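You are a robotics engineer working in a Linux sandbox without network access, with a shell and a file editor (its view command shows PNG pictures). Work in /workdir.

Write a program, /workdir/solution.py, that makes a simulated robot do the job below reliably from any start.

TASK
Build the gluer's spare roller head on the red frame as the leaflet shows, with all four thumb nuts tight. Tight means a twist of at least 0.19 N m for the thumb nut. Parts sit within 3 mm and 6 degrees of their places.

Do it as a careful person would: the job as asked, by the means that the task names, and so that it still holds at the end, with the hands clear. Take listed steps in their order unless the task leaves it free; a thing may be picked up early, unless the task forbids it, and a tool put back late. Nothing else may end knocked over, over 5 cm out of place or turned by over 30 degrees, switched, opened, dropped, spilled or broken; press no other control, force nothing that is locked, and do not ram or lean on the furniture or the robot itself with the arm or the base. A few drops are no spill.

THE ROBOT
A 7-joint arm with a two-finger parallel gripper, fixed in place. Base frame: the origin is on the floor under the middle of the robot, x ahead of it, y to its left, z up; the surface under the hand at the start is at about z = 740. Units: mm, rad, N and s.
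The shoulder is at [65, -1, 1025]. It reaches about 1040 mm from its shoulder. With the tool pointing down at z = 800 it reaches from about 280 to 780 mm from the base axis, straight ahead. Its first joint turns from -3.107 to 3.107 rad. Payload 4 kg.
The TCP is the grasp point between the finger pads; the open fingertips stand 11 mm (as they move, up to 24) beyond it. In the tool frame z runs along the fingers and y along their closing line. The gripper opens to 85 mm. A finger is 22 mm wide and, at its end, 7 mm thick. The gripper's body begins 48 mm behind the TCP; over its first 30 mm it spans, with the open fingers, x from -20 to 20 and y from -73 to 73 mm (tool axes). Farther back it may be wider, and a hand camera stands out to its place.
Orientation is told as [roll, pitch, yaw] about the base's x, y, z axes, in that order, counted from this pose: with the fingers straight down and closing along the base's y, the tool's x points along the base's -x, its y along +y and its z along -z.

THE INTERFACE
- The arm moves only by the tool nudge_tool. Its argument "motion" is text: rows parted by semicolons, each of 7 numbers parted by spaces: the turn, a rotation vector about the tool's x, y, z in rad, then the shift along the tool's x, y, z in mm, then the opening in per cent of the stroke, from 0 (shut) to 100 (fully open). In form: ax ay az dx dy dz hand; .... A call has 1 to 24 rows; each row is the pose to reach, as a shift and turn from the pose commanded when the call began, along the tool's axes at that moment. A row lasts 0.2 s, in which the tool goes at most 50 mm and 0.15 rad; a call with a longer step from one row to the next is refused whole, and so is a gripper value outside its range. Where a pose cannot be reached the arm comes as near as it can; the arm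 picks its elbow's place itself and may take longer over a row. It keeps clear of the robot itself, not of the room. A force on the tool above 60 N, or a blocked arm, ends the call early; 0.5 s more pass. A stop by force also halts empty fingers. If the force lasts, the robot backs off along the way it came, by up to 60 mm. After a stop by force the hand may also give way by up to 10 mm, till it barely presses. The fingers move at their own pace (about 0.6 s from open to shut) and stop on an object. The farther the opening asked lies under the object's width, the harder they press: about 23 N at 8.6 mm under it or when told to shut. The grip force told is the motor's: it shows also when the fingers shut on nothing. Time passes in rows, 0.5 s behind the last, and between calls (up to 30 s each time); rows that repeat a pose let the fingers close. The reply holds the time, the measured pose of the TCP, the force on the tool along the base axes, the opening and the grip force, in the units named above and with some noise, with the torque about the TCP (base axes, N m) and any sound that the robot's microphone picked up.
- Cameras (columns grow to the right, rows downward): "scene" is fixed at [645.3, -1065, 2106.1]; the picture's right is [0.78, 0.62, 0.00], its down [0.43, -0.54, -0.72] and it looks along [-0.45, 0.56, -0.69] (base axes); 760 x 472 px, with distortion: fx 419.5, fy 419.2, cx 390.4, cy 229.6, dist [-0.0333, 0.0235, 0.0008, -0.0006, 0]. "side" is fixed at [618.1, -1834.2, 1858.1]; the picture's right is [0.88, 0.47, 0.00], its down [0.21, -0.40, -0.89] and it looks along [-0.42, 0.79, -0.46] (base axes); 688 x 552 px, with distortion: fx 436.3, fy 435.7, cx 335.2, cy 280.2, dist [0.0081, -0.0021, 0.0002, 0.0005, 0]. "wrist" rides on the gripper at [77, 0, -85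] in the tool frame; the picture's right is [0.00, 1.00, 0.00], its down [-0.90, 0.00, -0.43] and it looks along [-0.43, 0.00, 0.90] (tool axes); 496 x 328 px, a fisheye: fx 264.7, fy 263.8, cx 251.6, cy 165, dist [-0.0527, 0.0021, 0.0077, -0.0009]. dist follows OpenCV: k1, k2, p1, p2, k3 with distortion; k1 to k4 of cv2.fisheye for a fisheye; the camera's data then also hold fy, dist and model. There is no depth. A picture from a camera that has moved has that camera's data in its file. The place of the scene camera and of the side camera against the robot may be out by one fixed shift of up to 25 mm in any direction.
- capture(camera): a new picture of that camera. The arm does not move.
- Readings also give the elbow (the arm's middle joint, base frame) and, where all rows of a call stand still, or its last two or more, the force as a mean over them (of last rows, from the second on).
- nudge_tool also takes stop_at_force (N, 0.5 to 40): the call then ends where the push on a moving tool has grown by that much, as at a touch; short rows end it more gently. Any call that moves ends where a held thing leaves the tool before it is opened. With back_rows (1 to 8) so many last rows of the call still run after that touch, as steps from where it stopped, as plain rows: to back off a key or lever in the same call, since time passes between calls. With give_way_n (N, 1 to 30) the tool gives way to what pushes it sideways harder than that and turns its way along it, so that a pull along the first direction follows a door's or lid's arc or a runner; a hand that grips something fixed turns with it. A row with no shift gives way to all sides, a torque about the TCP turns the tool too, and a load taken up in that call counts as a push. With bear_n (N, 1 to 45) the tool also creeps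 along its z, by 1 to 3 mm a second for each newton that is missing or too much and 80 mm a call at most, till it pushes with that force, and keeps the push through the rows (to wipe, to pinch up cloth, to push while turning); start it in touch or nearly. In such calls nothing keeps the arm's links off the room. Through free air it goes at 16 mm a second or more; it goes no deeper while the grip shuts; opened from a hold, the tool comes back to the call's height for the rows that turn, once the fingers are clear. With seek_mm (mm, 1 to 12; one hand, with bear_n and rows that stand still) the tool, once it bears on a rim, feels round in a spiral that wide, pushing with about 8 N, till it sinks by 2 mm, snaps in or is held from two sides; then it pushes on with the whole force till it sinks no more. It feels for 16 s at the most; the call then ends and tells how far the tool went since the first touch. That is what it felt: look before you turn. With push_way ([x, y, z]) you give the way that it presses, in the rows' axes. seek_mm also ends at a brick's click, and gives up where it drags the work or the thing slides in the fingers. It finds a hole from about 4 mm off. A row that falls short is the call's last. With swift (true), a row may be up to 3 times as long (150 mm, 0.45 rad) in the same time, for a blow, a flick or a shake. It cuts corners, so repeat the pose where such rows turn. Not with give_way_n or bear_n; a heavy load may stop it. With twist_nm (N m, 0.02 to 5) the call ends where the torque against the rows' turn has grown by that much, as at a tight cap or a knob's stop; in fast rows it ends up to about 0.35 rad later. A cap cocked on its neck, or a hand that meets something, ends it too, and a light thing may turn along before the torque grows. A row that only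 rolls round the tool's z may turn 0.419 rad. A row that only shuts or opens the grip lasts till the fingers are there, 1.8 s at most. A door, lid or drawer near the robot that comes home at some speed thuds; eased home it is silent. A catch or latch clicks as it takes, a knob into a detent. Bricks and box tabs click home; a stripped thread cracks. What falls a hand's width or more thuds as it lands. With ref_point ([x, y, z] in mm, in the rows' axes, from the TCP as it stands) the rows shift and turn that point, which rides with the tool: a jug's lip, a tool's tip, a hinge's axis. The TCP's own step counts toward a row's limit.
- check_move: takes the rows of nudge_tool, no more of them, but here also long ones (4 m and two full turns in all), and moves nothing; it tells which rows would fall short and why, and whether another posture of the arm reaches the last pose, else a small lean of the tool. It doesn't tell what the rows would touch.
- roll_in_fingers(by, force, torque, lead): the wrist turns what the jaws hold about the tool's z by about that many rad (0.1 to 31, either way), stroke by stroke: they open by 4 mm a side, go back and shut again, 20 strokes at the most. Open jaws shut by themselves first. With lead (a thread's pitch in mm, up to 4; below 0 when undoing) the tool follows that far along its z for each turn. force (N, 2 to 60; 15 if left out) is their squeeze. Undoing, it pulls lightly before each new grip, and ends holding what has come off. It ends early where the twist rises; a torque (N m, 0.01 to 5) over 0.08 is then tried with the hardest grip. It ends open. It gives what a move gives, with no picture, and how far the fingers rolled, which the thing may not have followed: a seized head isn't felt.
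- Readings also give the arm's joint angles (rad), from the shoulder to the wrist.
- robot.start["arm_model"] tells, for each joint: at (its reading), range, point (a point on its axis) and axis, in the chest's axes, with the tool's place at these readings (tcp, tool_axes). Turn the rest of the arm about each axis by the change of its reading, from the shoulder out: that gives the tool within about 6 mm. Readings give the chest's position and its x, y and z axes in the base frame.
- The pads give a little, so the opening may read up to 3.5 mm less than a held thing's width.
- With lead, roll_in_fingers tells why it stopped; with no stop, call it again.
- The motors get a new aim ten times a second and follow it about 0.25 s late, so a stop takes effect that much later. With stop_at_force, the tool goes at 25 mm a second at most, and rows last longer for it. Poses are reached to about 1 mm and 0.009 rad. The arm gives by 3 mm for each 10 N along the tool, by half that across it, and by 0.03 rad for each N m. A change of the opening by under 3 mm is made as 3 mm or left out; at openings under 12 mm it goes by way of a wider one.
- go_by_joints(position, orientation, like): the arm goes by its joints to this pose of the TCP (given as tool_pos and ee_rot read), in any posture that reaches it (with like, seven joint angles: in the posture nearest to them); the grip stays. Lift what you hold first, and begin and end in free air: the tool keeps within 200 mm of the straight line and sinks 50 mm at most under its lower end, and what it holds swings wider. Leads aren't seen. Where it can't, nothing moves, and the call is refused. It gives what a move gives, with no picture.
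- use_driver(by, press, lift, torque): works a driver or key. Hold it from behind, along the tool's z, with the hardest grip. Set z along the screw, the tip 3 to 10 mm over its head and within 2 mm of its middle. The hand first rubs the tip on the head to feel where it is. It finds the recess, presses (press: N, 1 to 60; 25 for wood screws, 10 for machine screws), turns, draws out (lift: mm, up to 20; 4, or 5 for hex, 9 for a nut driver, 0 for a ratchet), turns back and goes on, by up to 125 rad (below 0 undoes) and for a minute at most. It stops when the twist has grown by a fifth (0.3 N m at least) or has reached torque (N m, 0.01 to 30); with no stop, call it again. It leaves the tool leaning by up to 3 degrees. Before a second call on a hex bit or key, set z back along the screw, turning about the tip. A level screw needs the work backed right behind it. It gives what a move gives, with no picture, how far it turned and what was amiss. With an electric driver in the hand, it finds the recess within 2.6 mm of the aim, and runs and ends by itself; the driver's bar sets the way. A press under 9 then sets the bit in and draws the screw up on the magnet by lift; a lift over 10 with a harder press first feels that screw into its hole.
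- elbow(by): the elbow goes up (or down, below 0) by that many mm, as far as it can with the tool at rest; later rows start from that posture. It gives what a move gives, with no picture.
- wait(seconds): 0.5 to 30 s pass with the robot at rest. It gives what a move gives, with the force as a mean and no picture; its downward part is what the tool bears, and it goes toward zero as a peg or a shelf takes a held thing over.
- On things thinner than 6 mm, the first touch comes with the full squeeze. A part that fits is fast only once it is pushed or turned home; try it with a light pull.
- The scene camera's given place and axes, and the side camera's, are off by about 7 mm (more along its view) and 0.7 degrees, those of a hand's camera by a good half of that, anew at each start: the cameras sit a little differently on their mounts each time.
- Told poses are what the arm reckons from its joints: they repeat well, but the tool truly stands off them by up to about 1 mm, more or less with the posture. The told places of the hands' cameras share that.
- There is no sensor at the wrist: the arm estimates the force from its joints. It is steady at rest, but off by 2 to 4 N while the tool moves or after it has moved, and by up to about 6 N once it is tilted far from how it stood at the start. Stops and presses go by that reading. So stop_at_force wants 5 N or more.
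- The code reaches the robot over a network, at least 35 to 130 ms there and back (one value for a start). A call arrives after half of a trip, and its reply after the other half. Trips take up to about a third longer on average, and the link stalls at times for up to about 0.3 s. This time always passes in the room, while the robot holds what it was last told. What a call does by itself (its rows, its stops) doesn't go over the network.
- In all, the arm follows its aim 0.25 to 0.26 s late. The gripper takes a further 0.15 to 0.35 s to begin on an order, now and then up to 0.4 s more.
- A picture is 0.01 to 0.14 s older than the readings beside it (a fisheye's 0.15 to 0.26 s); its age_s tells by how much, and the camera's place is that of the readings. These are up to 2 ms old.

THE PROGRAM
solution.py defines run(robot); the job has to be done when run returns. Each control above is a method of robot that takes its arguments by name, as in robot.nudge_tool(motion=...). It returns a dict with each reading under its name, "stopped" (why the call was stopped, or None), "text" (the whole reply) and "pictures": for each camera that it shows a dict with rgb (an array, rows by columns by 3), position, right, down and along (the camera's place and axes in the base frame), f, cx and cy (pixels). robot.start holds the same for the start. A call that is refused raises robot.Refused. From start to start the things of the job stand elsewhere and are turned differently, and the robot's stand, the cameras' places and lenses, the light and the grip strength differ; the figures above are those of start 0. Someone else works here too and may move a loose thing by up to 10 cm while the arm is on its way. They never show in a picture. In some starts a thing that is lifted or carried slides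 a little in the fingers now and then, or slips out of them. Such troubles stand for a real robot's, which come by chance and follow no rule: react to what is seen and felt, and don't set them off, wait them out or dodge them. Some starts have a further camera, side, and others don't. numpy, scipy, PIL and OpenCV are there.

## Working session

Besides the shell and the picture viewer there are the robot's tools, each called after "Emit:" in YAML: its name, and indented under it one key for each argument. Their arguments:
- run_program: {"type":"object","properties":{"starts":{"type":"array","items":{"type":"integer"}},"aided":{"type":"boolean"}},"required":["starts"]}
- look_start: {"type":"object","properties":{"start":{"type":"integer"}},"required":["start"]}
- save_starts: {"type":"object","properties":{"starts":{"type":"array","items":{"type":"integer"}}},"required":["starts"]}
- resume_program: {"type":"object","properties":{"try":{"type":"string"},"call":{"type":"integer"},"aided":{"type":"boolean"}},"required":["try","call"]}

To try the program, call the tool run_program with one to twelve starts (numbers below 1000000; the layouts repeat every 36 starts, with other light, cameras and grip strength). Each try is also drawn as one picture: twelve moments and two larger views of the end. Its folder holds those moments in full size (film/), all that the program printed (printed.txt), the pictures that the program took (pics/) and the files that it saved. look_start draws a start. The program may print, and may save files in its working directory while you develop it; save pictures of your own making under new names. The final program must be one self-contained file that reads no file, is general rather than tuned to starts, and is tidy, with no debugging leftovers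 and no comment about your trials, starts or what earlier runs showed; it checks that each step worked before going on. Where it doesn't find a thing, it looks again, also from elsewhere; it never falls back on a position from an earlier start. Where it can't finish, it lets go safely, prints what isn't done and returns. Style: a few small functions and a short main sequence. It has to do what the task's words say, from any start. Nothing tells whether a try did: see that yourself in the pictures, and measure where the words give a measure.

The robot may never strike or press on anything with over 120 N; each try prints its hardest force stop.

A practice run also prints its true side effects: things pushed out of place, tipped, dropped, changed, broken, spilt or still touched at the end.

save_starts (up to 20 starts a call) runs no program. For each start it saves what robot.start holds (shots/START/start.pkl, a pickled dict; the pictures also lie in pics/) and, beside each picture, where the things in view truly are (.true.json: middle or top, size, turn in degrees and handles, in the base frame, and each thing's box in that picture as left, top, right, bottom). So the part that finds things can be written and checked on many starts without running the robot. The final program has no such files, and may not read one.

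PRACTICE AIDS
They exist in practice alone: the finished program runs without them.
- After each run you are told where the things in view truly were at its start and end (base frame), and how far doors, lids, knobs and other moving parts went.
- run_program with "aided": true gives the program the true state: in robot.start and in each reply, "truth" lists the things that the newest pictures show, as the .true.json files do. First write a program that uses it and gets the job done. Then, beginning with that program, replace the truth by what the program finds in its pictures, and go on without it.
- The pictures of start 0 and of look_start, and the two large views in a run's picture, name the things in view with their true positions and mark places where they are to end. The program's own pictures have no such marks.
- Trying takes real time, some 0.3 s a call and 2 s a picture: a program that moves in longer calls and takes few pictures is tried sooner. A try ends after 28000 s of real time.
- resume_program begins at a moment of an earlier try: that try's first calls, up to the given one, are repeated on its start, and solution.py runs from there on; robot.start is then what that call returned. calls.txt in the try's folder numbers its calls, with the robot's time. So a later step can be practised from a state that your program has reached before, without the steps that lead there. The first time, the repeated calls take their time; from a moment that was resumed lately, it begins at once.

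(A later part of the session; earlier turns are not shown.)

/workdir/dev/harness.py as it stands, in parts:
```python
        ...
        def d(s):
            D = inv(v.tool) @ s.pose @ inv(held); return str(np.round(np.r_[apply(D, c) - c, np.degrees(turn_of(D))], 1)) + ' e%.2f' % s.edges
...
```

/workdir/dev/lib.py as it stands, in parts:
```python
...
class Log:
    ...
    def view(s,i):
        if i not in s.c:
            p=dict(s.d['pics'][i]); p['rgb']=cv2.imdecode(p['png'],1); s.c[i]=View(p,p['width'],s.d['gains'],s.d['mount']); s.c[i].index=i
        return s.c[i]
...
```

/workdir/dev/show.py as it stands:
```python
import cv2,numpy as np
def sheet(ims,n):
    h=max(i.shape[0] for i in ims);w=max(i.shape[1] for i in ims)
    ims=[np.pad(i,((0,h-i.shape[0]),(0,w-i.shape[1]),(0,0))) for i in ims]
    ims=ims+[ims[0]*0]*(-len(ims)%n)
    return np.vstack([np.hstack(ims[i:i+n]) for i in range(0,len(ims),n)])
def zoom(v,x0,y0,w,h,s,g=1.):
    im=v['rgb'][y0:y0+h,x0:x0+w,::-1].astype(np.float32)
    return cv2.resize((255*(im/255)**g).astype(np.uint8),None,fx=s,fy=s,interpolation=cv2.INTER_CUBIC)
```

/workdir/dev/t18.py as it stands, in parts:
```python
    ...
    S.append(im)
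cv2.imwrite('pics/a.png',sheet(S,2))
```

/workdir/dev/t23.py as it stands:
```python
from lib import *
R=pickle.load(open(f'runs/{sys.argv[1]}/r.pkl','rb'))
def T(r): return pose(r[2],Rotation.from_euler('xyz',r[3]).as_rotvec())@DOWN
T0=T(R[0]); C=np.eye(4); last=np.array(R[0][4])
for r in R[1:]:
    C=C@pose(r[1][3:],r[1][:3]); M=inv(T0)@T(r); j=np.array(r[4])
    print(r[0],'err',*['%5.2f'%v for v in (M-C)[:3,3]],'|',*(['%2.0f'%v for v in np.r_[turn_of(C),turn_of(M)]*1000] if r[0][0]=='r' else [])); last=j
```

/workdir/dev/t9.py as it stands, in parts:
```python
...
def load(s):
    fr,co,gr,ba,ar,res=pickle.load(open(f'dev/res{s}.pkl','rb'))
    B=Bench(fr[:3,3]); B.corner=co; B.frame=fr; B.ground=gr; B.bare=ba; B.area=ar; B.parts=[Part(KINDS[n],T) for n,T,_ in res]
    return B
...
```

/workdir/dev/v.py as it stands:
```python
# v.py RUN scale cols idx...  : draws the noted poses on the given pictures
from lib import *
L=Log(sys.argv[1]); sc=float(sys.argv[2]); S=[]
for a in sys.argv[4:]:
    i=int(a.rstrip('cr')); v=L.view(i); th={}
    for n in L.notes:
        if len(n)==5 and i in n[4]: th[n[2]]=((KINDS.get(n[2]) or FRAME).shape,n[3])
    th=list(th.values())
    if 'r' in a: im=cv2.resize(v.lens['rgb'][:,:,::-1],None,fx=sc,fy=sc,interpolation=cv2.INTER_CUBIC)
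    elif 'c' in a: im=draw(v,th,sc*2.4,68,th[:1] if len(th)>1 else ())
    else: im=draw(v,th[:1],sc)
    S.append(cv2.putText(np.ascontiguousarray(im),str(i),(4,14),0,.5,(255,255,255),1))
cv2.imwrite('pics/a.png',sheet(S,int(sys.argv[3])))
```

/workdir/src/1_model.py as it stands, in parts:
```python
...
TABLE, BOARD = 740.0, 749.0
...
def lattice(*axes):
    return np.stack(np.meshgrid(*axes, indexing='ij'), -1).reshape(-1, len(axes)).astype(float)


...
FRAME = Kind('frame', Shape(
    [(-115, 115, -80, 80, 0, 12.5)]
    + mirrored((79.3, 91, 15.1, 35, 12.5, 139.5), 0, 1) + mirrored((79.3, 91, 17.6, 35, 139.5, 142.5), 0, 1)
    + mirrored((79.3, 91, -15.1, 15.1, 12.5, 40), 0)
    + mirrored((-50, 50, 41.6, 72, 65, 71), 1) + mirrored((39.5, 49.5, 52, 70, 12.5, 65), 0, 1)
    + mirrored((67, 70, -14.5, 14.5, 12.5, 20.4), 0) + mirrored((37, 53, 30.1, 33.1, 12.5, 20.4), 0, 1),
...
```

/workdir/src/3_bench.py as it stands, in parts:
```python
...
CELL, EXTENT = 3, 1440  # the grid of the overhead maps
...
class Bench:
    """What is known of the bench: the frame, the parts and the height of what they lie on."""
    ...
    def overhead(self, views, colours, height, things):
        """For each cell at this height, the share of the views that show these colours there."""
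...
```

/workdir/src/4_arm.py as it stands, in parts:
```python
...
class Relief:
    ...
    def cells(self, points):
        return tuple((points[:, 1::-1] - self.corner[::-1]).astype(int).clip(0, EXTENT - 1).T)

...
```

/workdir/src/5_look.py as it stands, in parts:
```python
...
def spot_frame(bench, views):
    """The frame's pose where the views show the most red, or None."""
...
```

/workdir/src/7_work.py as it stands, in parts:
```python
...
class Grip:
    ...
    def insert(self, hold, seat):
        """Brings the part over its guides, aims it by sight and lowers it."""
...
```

```bash
cd /workdir && python dev/t23.py 025_start5 | sed 's/ 0.00/ 0/g; s/-0.00/ 0/g; s/  */ /g'
```

```text
rx err -0.72 0.69 0.10 | 2 0 0 4 4 -0
rx err -0.44 0.84 0.80 | 4 0 0 8 -2 3
rx err -0.37 0.77 0.40 | 7 0 0 11 -2 5
rx err -0.16 0.85 0.40 | 9 0 0 9 -2 7
rx err -0.21 0.07 0.40 | 11 0 0 16 -2 0
rz err 0.19 1.06 0.20 | 11 -0 2 16 -2 3
rz err -0.01 0.57 0.10 | 11 -0 4 16 -2 10
rz err -0.29 0.14 -0.10 | 11 -0 7 18 -2 12
rz err -0.08 0.49 0.90 | 11 -0 9 18 -2 12
rz err -0.22 0.49 0.90 | 11 -0 11 9 -5 17
rzh err -0.15 0.28 0.50 | 11 -0 9 9 -5 17
rzh err -0.14 0.14 0 | 11 -0 7 9 -6 8
rzh err -0.14 0.14 -0.20 | 11 -0 4 9 -6 8
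rzh err 0.07 0.21 0.80 | 11 -0 2 9 -6 8
hop1.5 err -0.21 0.67 0.31 |
hop1.5 err 0.09 -0.18 0.01 |
dn0.5 err 0.21 0.02 0.31 |
back err -0.20 -0.04 0.51 |
hop1.5 err 0.27 0.39 0.50 |
hop1.5 err -0.01 0.18 0.40 |
dn1 err -0.17 0.37 0.60 |
back err -0.29 0.03 0 |
hop1.5 err 0.05 -0.44 0.49 |
hop1.5 err -0.48 0.29 0.21 |
dn2 err 0.28 0.43 0.71 |
back err -0.13 0.22 0.31 |
hop1.5 err -0.07 0.16 0.01 |
hop1.5 err 0.05 -0.12 -0.09 |
dn0.5 err -0.25 0.07 0.21 |
back err -0.52 0.01 0.11 |
hop1.5 err 0.04 0.57 -0.50 |
hop1.5 err 0.25 0.44 -0.40 |
dn1 err -0.04 0.48 0.20 |
back err -0.24 0.36 -0.50 |
hop3 err 0.37 0.74 0.61 |
hop3 err 0.22 0 0.70 |
dn0.5 err 0.07 -0.09 0.40 |
back err 0.15 0.07 0.20 |
hop3 err 0.18 0.66 0.40 |
hop3 err -0.37 -0.18 0.49 |
dn1 err 0.60 0.46 0.10 |
back err 0.12 0.33 0.09 |
hop3 err 0.18 0.27 0.50 |
hop3 err 0.19 -0.05 -0.10 |
dn2 err 0.04 0 -0.20 |
back err -0.30 -0.27 -0.20 |
hop3 err 0.29 0.26 0.30 |
hop3 err -0.40 0.02 0 |
dn0.5 err -0.13 0.08 0.40 |
back err 0.09 0.10 0.40 |
hop3 err 0.22 0.28 0.19 |
hop3 err -0.24 0.50 0.50 |
dn1 err -0.25 0.70 0.81 |
back err -0.24 0.51 0 |
hop6 err 0.41 0.79 0.51 |
hop6 err 0.02 0.40 0 |
dn0.5 err 0.29 0.46 0.21 |
back err 0.16 0.40 0.50 |
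hop6 err 0.56 0 0.29 |
hop6 err 0.18 0.38 0.10 |
dn1 err -0.39 0.15 0.20 |
back err -0.10 0.24 0.40 |
hop6 err 0.25 0.46 0.59 |
hop6 err 0.08 -0.39 0.21 |
dn2 err -0.51 -0.06 0.50 |
back err -0.35 -0.11 0 |
hop6 err 0.17 0.26 0.11 |
hop6 err 0.48 -0.29 0.01 |
dn0.5 err -0.38 -0.25 -0.30 |
back err 0.48 -0.15 0.11 |
hop6 err 0.02 -0.24 -0.11 |
hop6 err -0.08 -0.17 0.31 |
dn1 err -0.24 0.02 0.61 |
back err -0.08 -0.03 -0.29 |
```

```bash
cd /workdir && cat > dev/t24.py <<'EOF'
from lib import *
import matplotlib; matplotlib.use('Agg'); import matplotlib.pyplot as plt
fig,ax=plt.subplots(2,2,figsize=(13,12))
for a,run in zip(ax,('024_start5','025_start5')):
    R=pickle.load(open(f'runs/{run}/r.pkl','rb')); P=np.array([r[2] for r in R]); tags=[r[0] for r in R]
    for t in sorted(set(tags)):
        m=[x==t for x in tags]; j=np.random.randn(sum(m),3)*0.015
        a[0].plot(P[m,0]+j[:,0],P[m,1]+j[:,1],'.',label=t); a[1].plot(np.flatnonzero(m),P[m,2]%1,'.')
    a[0].axis('equal'); a[0].legend()
    k=lattice(np.linspace(-2,2,201),np.linspace(0,2,101)); F=abs(np.exp(2j*np.pi*k@P[:,:2].T).mean(1))*(norm(k,axis=1)>0.7)
    print(run,k[F.argmax()],F.max())
plt.tight_layout(); plt.savefig('pics/a.png',dpi=80)
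EOF
python dev/t24.py
```

```text
Traceback (most recent call last):
  File "/workdir/dev/t24.py", line 2, in <module>
    import matplotlib; matplotlib.use('Agg'); import matplotlib.pyplot as plt
    ^^^^^^^^^^^^^^^^^
ModuleNotFoundError: No module named 'matplotlib'
```

```bash
cd /workdir && cat > dev/t24.py <<'EOF'
from lib import *
S=[]
for run in ('024_start5','025_start5'):
    R=pickle.load(open(f'runs/{run}/r.pkl','rb')); P=np.array([r[2] for r in R]); tags=[r[0] for r in R]
    im=np.full((600,600,3),255,np.uint8); c=(P.max(0)+P.min(0))/2
    for p,t in zip(P,tags):
        col=dict(t=(255,0,0),r=(0,160,0),h=(0,0,255),b=(0,0,0),d=(0,150,255),u=(0,0,0))[t[0]]
        cv2.circle(im,tuple(np.int32((p-c+np.random.randn(3)*.015)[:2]*[100,-100]+300).tolist()),3,col,-1)
    S.append(im)
    k=lattice(np.linspace(-2,2,201),np.linspace(0,2,101)); F=abs(np.exp(2j*np.pi*k@P[:,:2].T).mean(1))*(norm(k,axis=1)>0.7)
    print(run,k[F.argmax()],F.max())
    k=lattice(*[np.linspace(-1.3,1.3,53)]*3); F=abs(np.exp(2j*np.pi*k@P.T).mean(1))*(norm(k,axis=1)>0.7); print(k[F.argmax()],F.max())
cv2.imwrite('pics/a.png',np.hstack(S))
EOF
python dev/t24.py
```

```text
024_start5 [0.74 0.5 ] 0.760660351055415
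[-0.75 -0.5   0.  ] 0.7606895229770269
025_start5 [0.58 1.48] 0.3378476686193751
[0.3  0.05 0.65] 0.3918973958291004
```

View /workdir/pics/a.png

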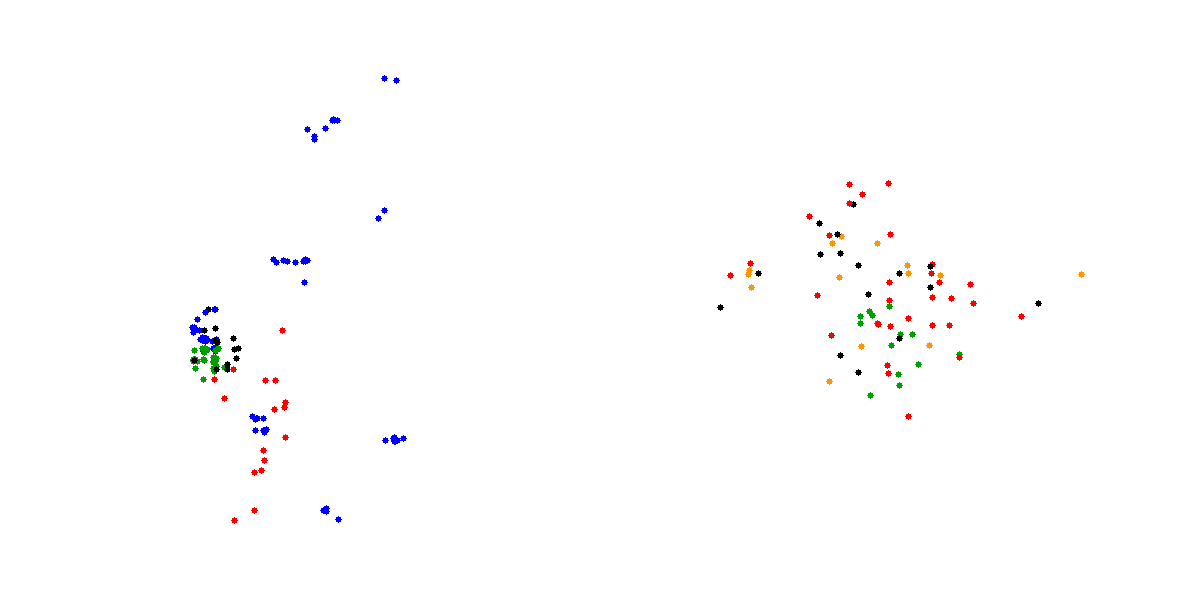

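```bash
cd /workdir && sed -i 's/if w\[1\]==.seek.*$/if w[1]=="probe": SK[kind].append(st)/; s/" ".join(SK\[k\]\[:8\])/dict(collections.Counter(SK[k]))/; s/'"' '"'.join(SK\[k\]\[:8\])/dict(collections.Counter(SK[k]))/' dev/stat.py && python dev/stat.py 021; for s in 6 7 10 17 19; do echo "### $s"; grep -nE "TROUBLE|again|travel|end" runs/021_start$s/log.txt | cut -c1-160; done
```

```text
glue trough  w58  n 7 [-0.3  0.3  0.0  0.0  0.0  0.0] sd [0.6 0.2 0.0 0.0 0.0 0.0] e0.57 min0.47 slid3
glue trough  w24  n25 [-0.1  0.0  0.0  0.0  0.0  0.0] sd [0.3 0.4 0.0 0.0 0.0 0.0] e0.45 min0.24 slid16
short bearin w21  n10 [0.2 0.2 0.0 0.0 0.0 0.0] sd [0.5 0.2 0.0 0.0 0.0 0.0] e0.56 min0.51 slid0
ribbed glue  w47  n 5 [-0.3  0.3  0.0  0.0  0.0  0.0] sd [0.4 0.2 0.0 0.0 0.0 0.0] e0.45 min0.31 slid4
stripper com w4   n 5 [0.5 0.2 0.0 0.0 0.0 0.0] sd [0.4 0.2 0.0 0.0 0.0 0.0] e0.65 min0.55 slid1
feed plate   w4   n 5 [0.6 0.0 0.0 0.0 0.0 0.0] sd [0.5 0.2 0.0 0.0 0.0 0.0] e0.36 min0.30 slid5
tall bearing w21  n11 [0.2 0.3 0.0 0.0 0.0 0.0] sd [0.6 0.2 0.0 0.0 0.0 0.0] e0.55 min0.31 slid2
chrome rolle w36  n 5 [-0.2  0.3  0.0  0.0  0.0  0.0] sd [0.3 0.2 0.0 0.0 0.0 0.0] e0.45 min0.38 slid1
keeper block w21  n 9 [0.3 0.3 0.0 0.0 0.0 0.0] sd [0.8 0.2 0.0 0.0 0.0 0.0] e0.53 min0.41 slid1
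green buffer w20  n 8 [-0.4  0.2  0.0  0.0  0.0  0.0] sd [0.6 0.1 0.0 0.0 0.0 0.0] e0.77 min0.67 slid0
bridge bar   w18  n 8 [-0.2  0.3  0.0  0.0  0.0  0.0] sd [0.5 0.2 0.0 0.0 0.0 0.0] e0.64 min0.59 slid2
thumb nut    w24  n18 [0.2 0.2 0.0 0.0 0.0 0.0] sd [0.5 0.1 0.0 0.0 0.0 0.0] e0.62 min0.49 slid2
feed plate   w44  n 2 [-0.1 -0.4  0.0  0.0  0.0  0.0] sd [0.1 0.8 0.0 0.0 0.0 0.0] e0.45 min0.21 slid1
glue trough  w2   n 2 [-0.1  0.3  0.0  0.0  0.0  0.0] sd [0.2 0.1 0.0 0.0 0.0 0.0] e0.58 min0.52 slid1
short bearin w41  n 2 [0.3 0.4 0.0 0.0 0.0 0.0] sd [0.6 0.1 0.0 0.0 0.0 0.0] e0.62 min0.54 slid0
tall bearing w41  n 1 [0.2 0.0 0.0 0.0 0.0 0.0] sd [0.0 0.0 0.0 0.0 0.0 0.0] e0.65 min0.65 slid0
glue trough  8 . . . 7 . . . . 8 . 7 6 8 9 7 . . . . 8 . 8 | {'13': 14, '17': 14, '18': 14, '19': 28, '5': 28, '9': 14}
short bearin . . . 88 35 . . . . 88 | {'17': 1, '19': 15, '7': 1}
ribbed glue  . . . . . | {}
stripper com . 6 . . . | {'17': 1}
feed plate   . . . . . | {}
tall bearing . . . . . . . . 70 . . | {'7': 28}
chrome rolle . . . . . | {}
keeper block . . . . . . . . . | {}
green buffer . . . . 7 . . . | {'6': 1}
bridge bar   . . . . . . . . | {}
thumb nut    . 3 . . . . . . . 4 . . . . 2 . | {'10': 2, '6': 2, '7': 2}
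glue trough  n42 [0.5 2.2 3.8 5.2] max [2.6 3.8 6.9 7.4] emin0.46
short bearin n10 [-0.2 -0.2  0.0  0.2] max [0.7 0.8 0.8 0.5] emin0.52
ribbed glue  n 5 [ 0.3 -0.4 -1.2  0.2] max [1.3 0.5 1.4 0.3] emin0.53
stripper com n 5 [ 0.1 -0.1  0.2  0.1] max [0.6 0.5 0.7 0.4] emin0.70
feed plate   n 5 [0.6 0.2 0.6 0.3] max [0.8 0.5 0.8 0.6] emin0.71
tall bearing n10 [-0.2 -0.4 -0.2  0.2] max [0.8 0.5 0.5 1.0] emin0.54
chrome rolle n 5 [ 0.0 -0.1 -0.8  0.2] max [0.7 0.5 1.3 0.3] emin0.40
keeper block n 9 [-0.2 -0.2 -0.1  0.2] max [0.5 0.5 1.2 0.5] emin0.51
green buffer n 8 [-0.4 -0.3 -0.8  0.0] max [1.1 0.9 1.2 0.0] emin0.72
bridge bar   n 8 [-0.1  0.1  0.0  0.2] max [0.8 1.4 1.3 0.6] emin0.54
### 6
205:p144 end 242 MB 180 cpu
### 7
30:p36 TROUBLE the short bearing block is not in the fingers
31:p39 again missing [] 222 MB 81 cpu
87:p77 TROUBLE the tall bearing block is not in the fingers
88:p77 again missing ['tall bearing block'] 222 MB 125 cpu
90:p89 again missing ['tall bearing block'] 260 MB 134 cpu
91:p89 again missing ['tall bearing block'] 260 MB 185 cpu
92:p97 again missing ['tall bearing block'] 298 MB 196 cpu
132:p103 TROUBLE the tall bearing block does not go into its place
133:p103 again missing ['tall bearing block'] 298 MB 203 cpu
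135:p115 again missing ['tall bearing block'] 298 MB 211 cpu
136:p115 again missing [] 298 MB 220 cpu
138:p118 TROUBLE the tall bearing block is not where it was
139:p121 again missing ['tall bearing block'] 298 MB 228 cpu
141:p133 again missing ['tall bearing block'] 298 MB 237 cpu
142:p133 again missing [] 298 MB 251 cpu
212:p183 travel tool_pos: [550.6, 179.6, 954.5] / wrist_force: [-1.2, 0.2, 0.9] / ft_torque: [0.08, -0.24, 0.0] / gripper_width: 0.0 / gripper_force: 28.3 / hea
213:p183 TROUBLE the green buffer is not in the fingers
214:p186 again missing [] 298 MB 300 cpu
263:p219 travel tool_pos: [471.7, 135.7, 956.5] / wrist_force: [0.2, 1.4, 0.1] / ft_torque: [-0.14, -0.05, 0.16] / gripper_width: 0.0 / gripper_force: 28.2 / he
264:p219 TROUBLE the thumb nut is not in the fingers
265:p222 again missing [] 301 MB 324 cpu
269:p225 TROUBLE the fingers got no grip on the thumb nut
270:p228 again missing [] 301 MB 327 cpu
309:p244 end 301 MB 337 cpu
### 10
196:p150 TROUBLE the fingers got no grip on the thumb nut
197:p151 again missing [] 236 MB 202 cpu
199:p154 TROUBLE the thumb nut is not where it was
200:p157 again missing [] 264 MB 209 cpu
252:p181 end 264 MB 227 cpu
### 17
222:p148 end 245 MB 176 cpu
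### 19
122:p69 TROUBLE the fingers got no grip on the feed plate
123:p72 again missing [] 223 MB 148 cpu
181:p114 travel tool_pos: [321.9, 550.6, 955.1] / wrist_force: [-2.6, 0.5, 1.1] / ft_torque: [-0.06, -0.47, -0.08] / gripper_width: 0.0 / gripper_force: 25.4 / 
182:p114 TROUBLE the keeper block is not in the fingers
183:p117 again missing ['keeper block'] 249 MB 200 cpu
185:p129 again missing ['keeper block'] 300 MB 212 cpu
186:p129 again missing ['keeper block'] 300 MB 217 cpu
187:p137 again missing ['keeper block'] 335 MB 231 cpu
188:p140 again missing ['keeper block'] 335 MB 232 cpu
190:p152 again missing ['keeper block'] 335 MB 243 cpu
191:p152 again missing ['keeper block'] 335 MB 249 cpu
192:p160 again missing ['keeper block'] 340 MB 261 cpu
193:p160 end 340 MB 261 cpu
```

```bash
cd /workdir && python - <<'EOF'
import sys; sys.path.insert(0,'dev')
from lib import *
L=Log('021_start2'); print(len(L.d['pics']), L.d['gains'])
S=[]
for i in range(len(L.d['pics'])):
    v=L.view(i); S.append(np.ascontiguousarray(v.lens['rgb'][:,:,::-1]))
    B=Bench(v.eye); red = cv2.GaussianBlur(B.overhead([v], FRAME.colours, TABLE + 15, ()), (0, 0), 45 / CELL)
    print(i,np.round(v.eye),red.max(), B.cells.reshape(-1,3)[red.argmax()], spot_frame(B,[v]) is not None)
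cv2.imwrite('pics/a.png',sheet(S,3))
EOF
```

```text
6 [1.05555556 1.02040816 1.02040816]
0 [ 495.  238. 1184.] 0.40201527 [427.  65.   0.] False
1 [ 497. -238. 1185.] 0.51150596 [450. -87.   0.] False
2 [  95.  497. 1185.] 0.0 [-624. -222.    0.] False
3 [  94. -497. 1185.] 0.0 [ -625. -1216.     0.] False
4 [-308.  334. 1186.] 0.0 [-1027.  -385.     0.] False
5 [-307. -336. 1186.] 0.0 [-1026. -1055.     0.] False
```

View /workdir/pics/a.png

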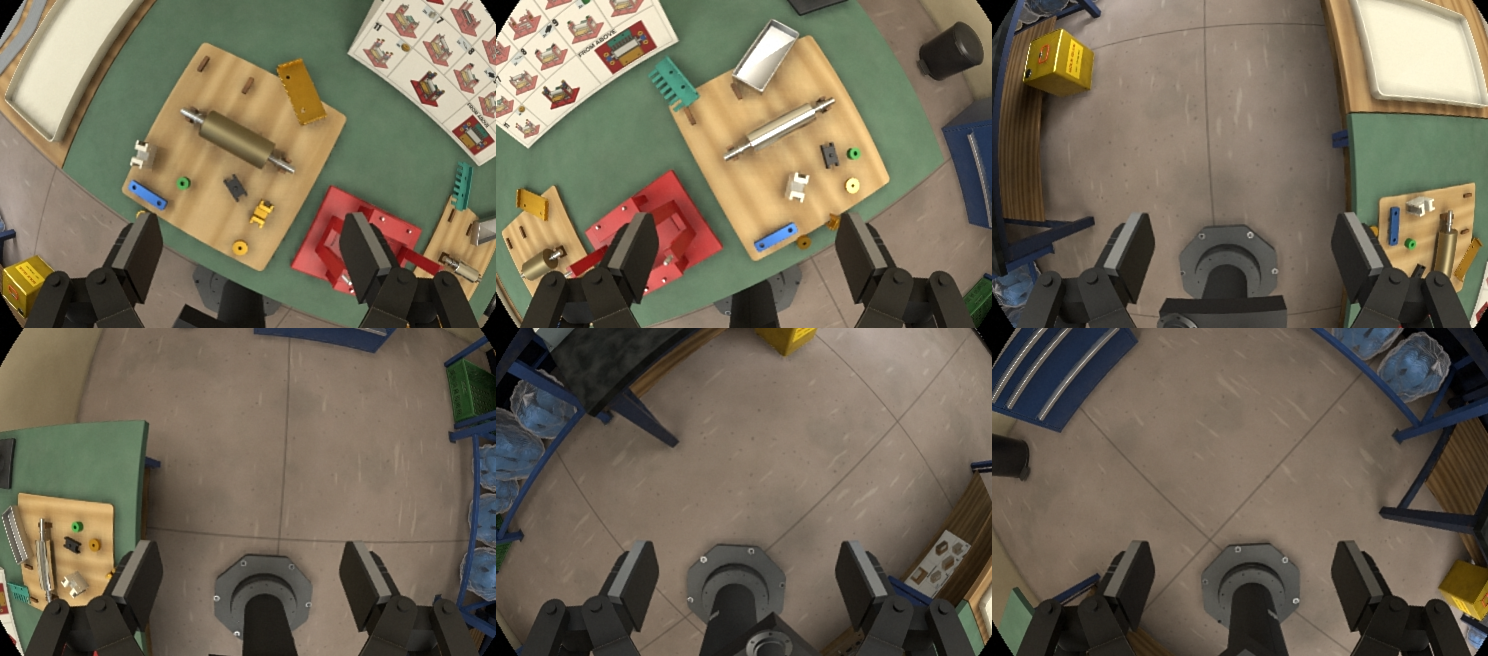

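```bash
cd /workdir && sed -n 80,150p runs/021_start7/log.txt | grep -v probe | cut -c1-170; sed -n 190,204p runs/021_start10/log.txt | cut -c1-170; sed -n 262,272p runs/021_start7/log.txt | cut -c1-170; sed -n 117,126p runs/021_start19/log.txt | cut -c1-170;  python dev/v.py 021_start19 1.5 2 114r 115r 116r 118r
```

```text
p72 frame [-0.2  0.2  0.1  0.3] e0.55 l1900
p72 lowered 0.84 13.0
p74 frame [ 0.1 -0.6 -0.2 -0.2] e0.57 l4177
p74 check shift 0.9 tilt 0.6 [0.5 0.2 0.7] e0.72 l1699
p77 == tall bearing block [634. -39. 773.] tilt 0 merit 0.68 t 887.5
p77 plan w21 o35 lean0 c0.0 > w21 o29 lean0 c0.5 at [363. 180. 802.] tip [ 0.  0. 23.] True
p77 grip 0.19 20.8 34.2
p77 TROUBLE the tall bearing block is not in the fingers
p77 again missing ['tall bearing block'] 222 MB 125 cpu
p81 frame [ 0.1 -0.1 -0.  -0.3] e0.57 l8052
p89 again missing ['tall bearing block'] 260 MB 134 cpu
p89 again missing ['tall bearing block'] 260 MB 185 cpu
p97 again missing ['tall bearing block'] 298 MB 196 cpu
p100 == tall bearing block [129. 464. 774.] tilt 0 merit 0.76 t 1060.9
p100 plan w21 o35 lean0 c0.0 > w21 o29 lean0 c0.3 at [363. 181. 802.] tip [ 0.  0. 23.] True
p100 grip 0.61 20.8 34.1
p101 hand [ 1.1  0.   0.  -0.  -0.  -0. ] e0.47 SLID [ 0.4  0.   3.8 -0.  -0.2 -0. ] e0.63
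p101 frame [-0.2  0.1  0.   0.1] e0.64 l1650
p102 hand [-0. -0. -0.  0.  0. -0.] e0.62
p102 frame [ 0.  -0.4 -0.  -0. ] e0.61 l1760
p102 lowered 14.46 84.52
p103 hand [-0.  0. -0. -0. -0. -0.] e0.65
p103 frame [1.1 0.5 0.  0.2] e0.60 l1782
p103 lowered 14.52 84.47
p103 TROUBLE the tall bearing block does not go into its place
p103 again missing ['tall bearing block'] 298 MB 203 cpu
p107 frame [ 2.2 -1.9  0.  -0.9] e0.56 l8143
p115 again missing ['tall bearing block'] 298 MB 211 cpu
p115 again missing [] 298 MB 220 cpu
p118 == tall bearing block [328. 250. 765.] tilt 180 merit 0.11 t 1456.2
p118 TROUBLE the tall bearing block is not where it was
p121 again missing ['tall bearing block'] 298 MB 228 cpu
p125 frame [-0.   0.1 -0.   0. ] e0.55 l8125
p133 again missing ['tall bearing block'] 298 MB 237 cpu
p133 again missing [] 298 MB 251 cpu
p136 == tall bearing block [395. 174. 822.] tilt 22 merit 0.64 t 1568.0
p136 plan w41 o48 lean22 c0.4 > w41 o55 lean0 c0.1 at [ 69. 540. 740.] tip [ 0.  0. 27.] False
p136 grip 0.51 40.9 34.2
p137 hand [ 0.2 -0.   0.   0.  -0.   0. ] e0.65
p140 == tall bearing block [128. 463. 773.] tilt 0 merit 0.72 t 1629.4
p140 plan w21 o35 lean0 c0.0 > w21 o29 lean0 c0.5 at [359. 181. 802.] tip [ 0.  0. 23.] True
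p140 grip 1.23 21.1 34.8
p141 hand [ 0.2  0.   0.  -0.   0.   0. ] e0.56
p145 lowered -0.56 27.87
p147 frame [-0.   0.1 -0.  -0.3] e0.52 l1520
p147 check shift 1.6 tilt 0.1 [-0.8  1.4 -0.4] e0.66 l773
p150 == thumb nut [139. 455. 757.] tilt 0 merit 0.75 t 1757.0
p150 plan w24 o38 lean0 c0.0 > w24 o32 lean0 c0.7 at [435. 501. 899.] tip [0. 0. 5.] True
p150 grip 0.97 0.0 22.8
p150 TROUBLE the fingers got no grip on the thumb nut
p151 again missing [] 236 MB 202 cpu
p154 == thumb nut [127. 430. 757.] tilt 81 merit 0.15 t 1805.0
p154 TROUBLE the thumb nut is not where it was
p157 again missing [] 264 MB 209 cpu
p160 == thumb nut [180. 424. 757.] tilt 0 merit 0.72 t 1839.6
p160 plan w24 o38 lean0 c0.0 > w24 o32 lean0 c0.7 at [435. 501. 899.] tip [0. 0. 5.] True
p160 grip 0.71 24.6 28.3
p161 hand [ 0.3  0.3 -0.   0.  -0.   0. ] e0.65
p219 grip 0.41 23.2 34.9
p219 travel tool_pos: [471.7, 135.7, 956.5] / wrist_force: [0.2, 1.4, 0.1] / ft_torque: [-0.14, -0.05, 0.16] / gripper_width: 0.0 / gripper_force: 28.2 / heard: thud / st
p219 TROUBLE the thumb nut is not in the fingers
p222 again missing [] 301 MB 324 cpu
p225 == thumb nut [636. 122. 757.] tilt 0 merit 0.76 t 2786.6
p225 plan w24 o38 lean0 c0.0 > w24 o32 lean0 c0.7 at [344. 202. 899.] tip [0. 0. 5.] True
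p225 grip 20.57 38.1 0.0
p225 TROUBLE the fingers got no grip on the thumb nut
p228 again missing [] 301 MB 327 cpu
p231 == thumb nut [636. 122. 758.] tilt 0 merit 0.73 t 2844.3
p231 plan w24 o38 lean0 c0.2 > w24 o32 lean0 c0.7 at [344. 202. 899.] tip [0. 0. 5.] True
p66 frame [ 0.2 -0.3 -0.3  0.1] e0.61 l5220
p66 check shift 0.6 tilt 0.2 [ 0.4 -0.1  0.4] e0.72 l2561
p69 == feed plate [402. 730. 752.] tilt 5 merit 0.78 t 1112.7
p69 plan w44 o58 lean37 c0.5 > w44 o52 lean40 c0.6 at [416. 389. 811.] tip [55.  0. 11.] True
p69 grip 7.59 58.5 0.8
p69 TROUBLE the fingers got no grip on the feed plate
p72 again missing [] 223 MB 148 cpu
p75 == feed plate [398. 831. 748.] tilt 0 merit 0.79 t 1166.7
p75 plan w44 o58 lean40 c0.6 > w44 o58 lean40 c0.8 at [312. 352. 740.] tip [-47.   0.  11.] False
p75 grip 1.13 44.1 31.6
```

View /workdir/pics/a.png

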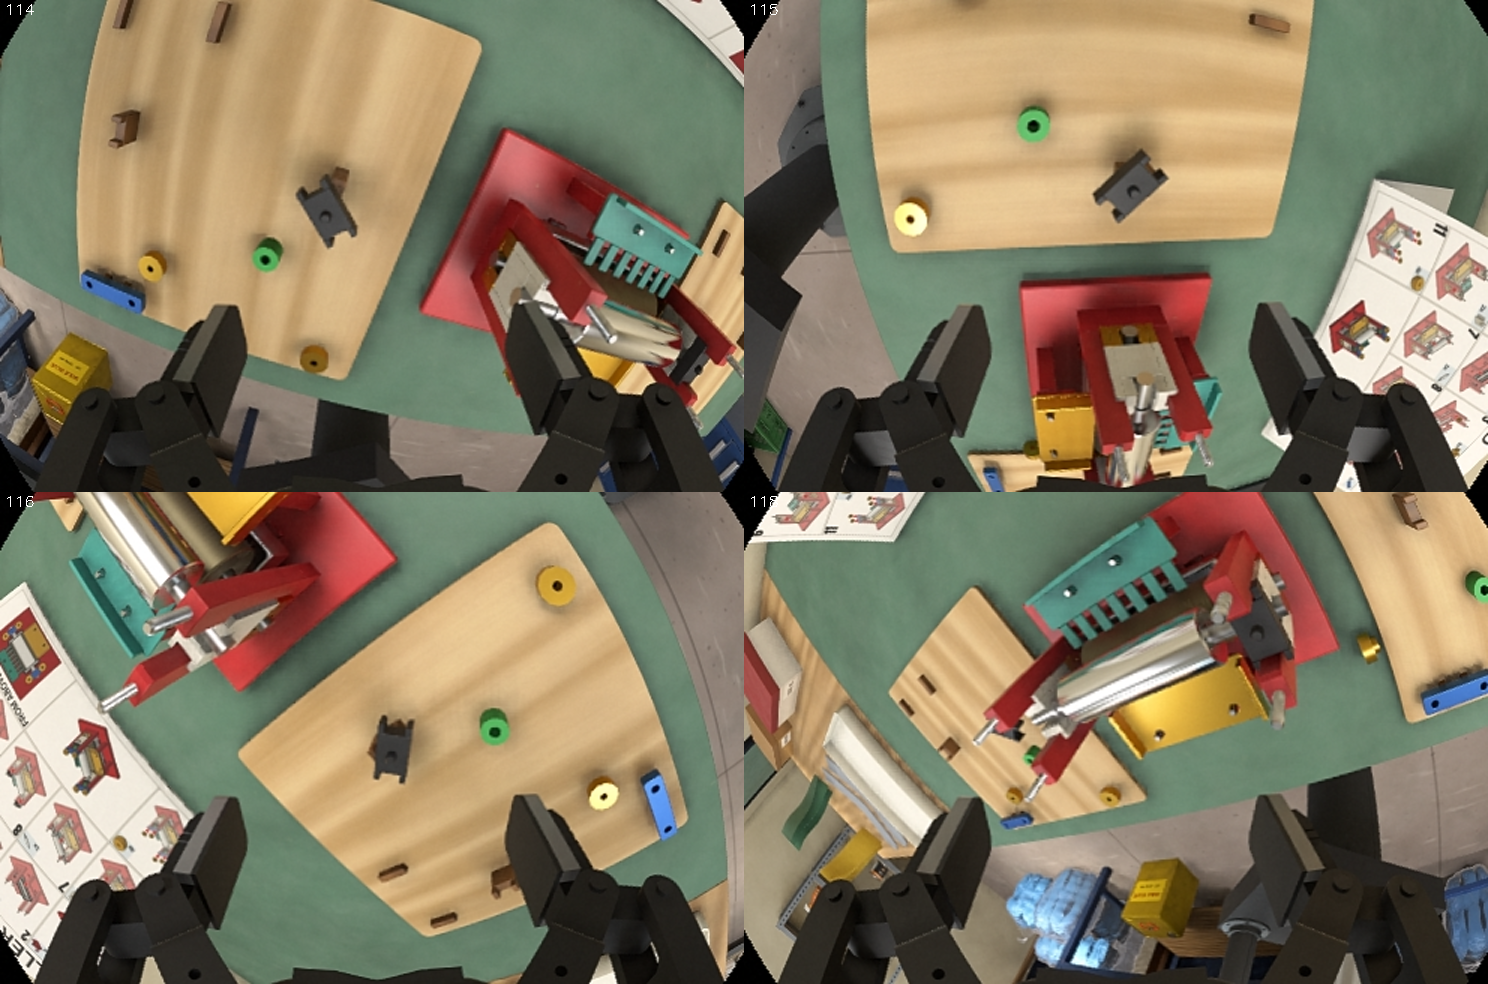

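```bash
cd /workdir && awk '/== short/{exit} {print}' runs/021_start10/log.txt | grep -v probe | cut -c1-150 | tail -22; tail -22 runs/021_start18/log.txt | grep -v probe | cut -c1-150; python - <<'EOF'
import json,glob,pickle,numpy as np
for s in range(20):
    f=glob.glob(f'/workdir/shots/{s}/pics/*scene*.true.json') or glob.glob(f'/workdir/start0/pics/*scene*.true.json')
    if not f: continue
    t=[x for x in json.load(open(f[0]))['things'] if x['name']=='roller frame'][0]
    try: st=pickle.load(open(f'/workdir/shots/{s}/start.pkl','rb'))['tool_pos']
    except: st=[89,410]
    print(s,t['centre'][:2],t['yaw'],'az %.2f r %.0f'%(np.arctan2(t['centre'][1],t['centre'][0]-60),np.hypot(t['centre'][1],t['centre'][0]-60)),'tool az %.2f'%np.arctan2(st[1],st[0]-60),np.round(st))
EOF
```

```text
p36 plan w24 o10 lean0 c0.4 > w24 o16 lean0 c0.5 at [400. 419. 753.] tip [ 0.  0. 12.] True
p36 grip 0.74 29.6 0.0
p37 hand [ 0.6 -0.3  0.   0.   0.  -0. ] e0.43
p37 frame [-0.2  0.6  0.2 -0.2] e0.55 l1379
p38 hand [ 0.  0. -0.  0.  0. -0.] e0.39 SLID [ 0.7  0.3 10.3  0.1  4.3 -0.2] e0.47
p38 frame [ 0.2 -1.   0.   0.3] e0.48 l2828
p39 hand [-0.  0.  0.  0.  0. -0.] e0.46
p39 frame [ 0.   0.1  0.1 -0.2] e0.42 l2688
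p39 lowered -0.81 12.06
p41 frame [-0.   0.3 -0.3  0.1] e0.57 l7262
p41 check shift 4.1 tilt 5.5 [-0.   2.5  3.2] e0.74 l2898
p44 == glue trough [398. 421. 772.] tilt 6 merit 0.63 t 462.5
p44 check shift 4.9 tilt 6.1 [0.1 2.5 4.2] e1.00 l0
p44 plan w24 o10 lean0 c0.5 > w24 o16 lean0 c0.5 at [400. 419. 754.] tip [ 0.  0. 12.] True
p44 grip 0.81 30.0 0.1
p45 hand [ 0.  -0.3  0.   0.  -0.  -0. ] e0.33 SLID [-1.8 -0.2  9.9  0.2 -2.  -0. ] e0.46
p45 frame [-0.1  0.1  0.1 -0.1] e0.50 l1673
p46 hand [-0.   0.1 -0.   0.   0.  -0. ] e0.44
p46 frame [ 0.2 -0.5  0.1  0.2] e0.49 l2763
p46 lowered 0.24 11.79
p48 frame [-0.2  0.4 -0.2 -0. ] e0.55 l7358
p48 check shift 1.7 tilt 0.2 [ 0.6  0.7 -1.5] e0.46 l2856
p37 frame [ 0.5  0.8  0.  -0. ] e0.55 l7472
p37 check shift 7.1 tilt 0.2 [-0.3 -1.6  6.9] e0.55 l3176
p40 == glue trough [459. 293. 771.] tilt 6 merit 0.71 t 525.3
p40 check shift 4.7 tilt 6.4 [-0.6 -3.6  3.1] e1.00 l0
p40 plan w24 o10 lean0 c0.5 > w24 o16 lean0 c0.5 at [462. 295. 754.] tip [ 0.  0. 12.] True
p40 grip 0.86 29.5 0.1
p41 hand [ 0.2  0.9  0.  -0.   0.   0. ] e0.37
p41 frame [-0.3  0.  -0.1  0. ] e0.58 l1272
p42 hand [ 0.3 -0.1  0.  -0.   0.   0. ] e0.32
p42 TROUBLE the glue trough is not in the fingers
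p45 again missing ['glue trough'] 224 MB 101 cpu
p53 frame [ 0.2 -0.1 -0.3 -0.1] e0.55 l28564
p61 again missing ['glue trough'] 270 MB 111 cpu
p61 again missing ['glue trough'] 270 MB 138 cpu
p69 again missing ['glue trough'] 306 MB 142 cpu
p72 again missing ['glue trough'] 306 MB 145 cpu
p80 frame [-0. -0. -0.  0.] e0.56 l28564
p88 again missing ['glue trough'] 306 MB 154 cpu
p88 again missing ['glue trough'] 306 MB 181 cpu
p96 again missing ['glue trough'] 314 MB 186 cpu
p96 end 314 MB 186 cpu
0 [480.0, 292.0] -45.0 az 0.61 r 512 tool az 1.50 [  90.  411. 1047.]
1 [501.0, 316.0] -131.0 az 0.62 r 543 tool az 1.41 [ 118.  357. 1108.]
2 [463.0, -18.0] 94.0 az -0.04 r 403 tool az 0.70 [ 376.  265. 1110.]
3 [416.0, 462.0] 44.0 az 0.91 r 583 tool az 1.35 [ 160.  437. 1024.]
4 [559.0, 464.0] -122.0 az 0.75 r 681 tool az 0.26 [ 444.  103. 1110.]
5 [420.0, 381.0] -134.0 az 0.81 r 524 tool az 1.83 [ -39.  374. 1080.]
6 [467.0, 209.0] 35.0 az 0.47 r 458 tool az 1.23 [ 207.  411. 1059.]
7 [432.0, 231.0] -144.0 az 0.56 r 438 tool az 0.81 [ 342.  296. 1067.]
8 [520.0, 331.0] -154.0 az 0.62 r 567 tool az 1.63 [  34.  459. 1059.]
9 [480.0, 281.0] -126.0 az 0.59 r 505 tool az 0.52 [ 486.  244. 1060.]
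10 [400.0, 419.0] 50.0 az 0.89 r 540 tool az 0.34 [ 440.  135. 1099.]
11 [507.0, 329.0] -54.0 az 0.63 r 555 tool az 1.08 [ 256.  370. 1042.]
12 [566.0, 391.0] 55.0 az 0.66 r 639 tool az 0.17 [ 457.   68. 1075.]
13 [375.0, 361.0] 43.0 az 0.85 r 479 tool az 0.32 [ 442.  126. 1010.]
14 [472.0, 265.0] 53.0 az 0.57 r 490 tool az 0.82 [ 322.  280. 1086.]
15 [449.0, 387.0] -130.0 az 0.78 r 549 tool az 0.55 [ 478.  259. 1017.]
16 [461.0, 358.0] 72.0 az 0.73 r 538 tool az 1.18 [ 223.  398. 1087.]
17 [423.0, 430.0] -143.0 az 0.87 r 563 tool az 1.83 [ -38.  374. 1087.]
18 [462.0, 295.0] -48.0 az 0.63 r 499 tool az 1.31 [ 177.  436. 1083.]
19 [451.0, 427.0] -46.0 az 0.83 r 579 tool az 0.36 [ 437.  142. 1084.]
```

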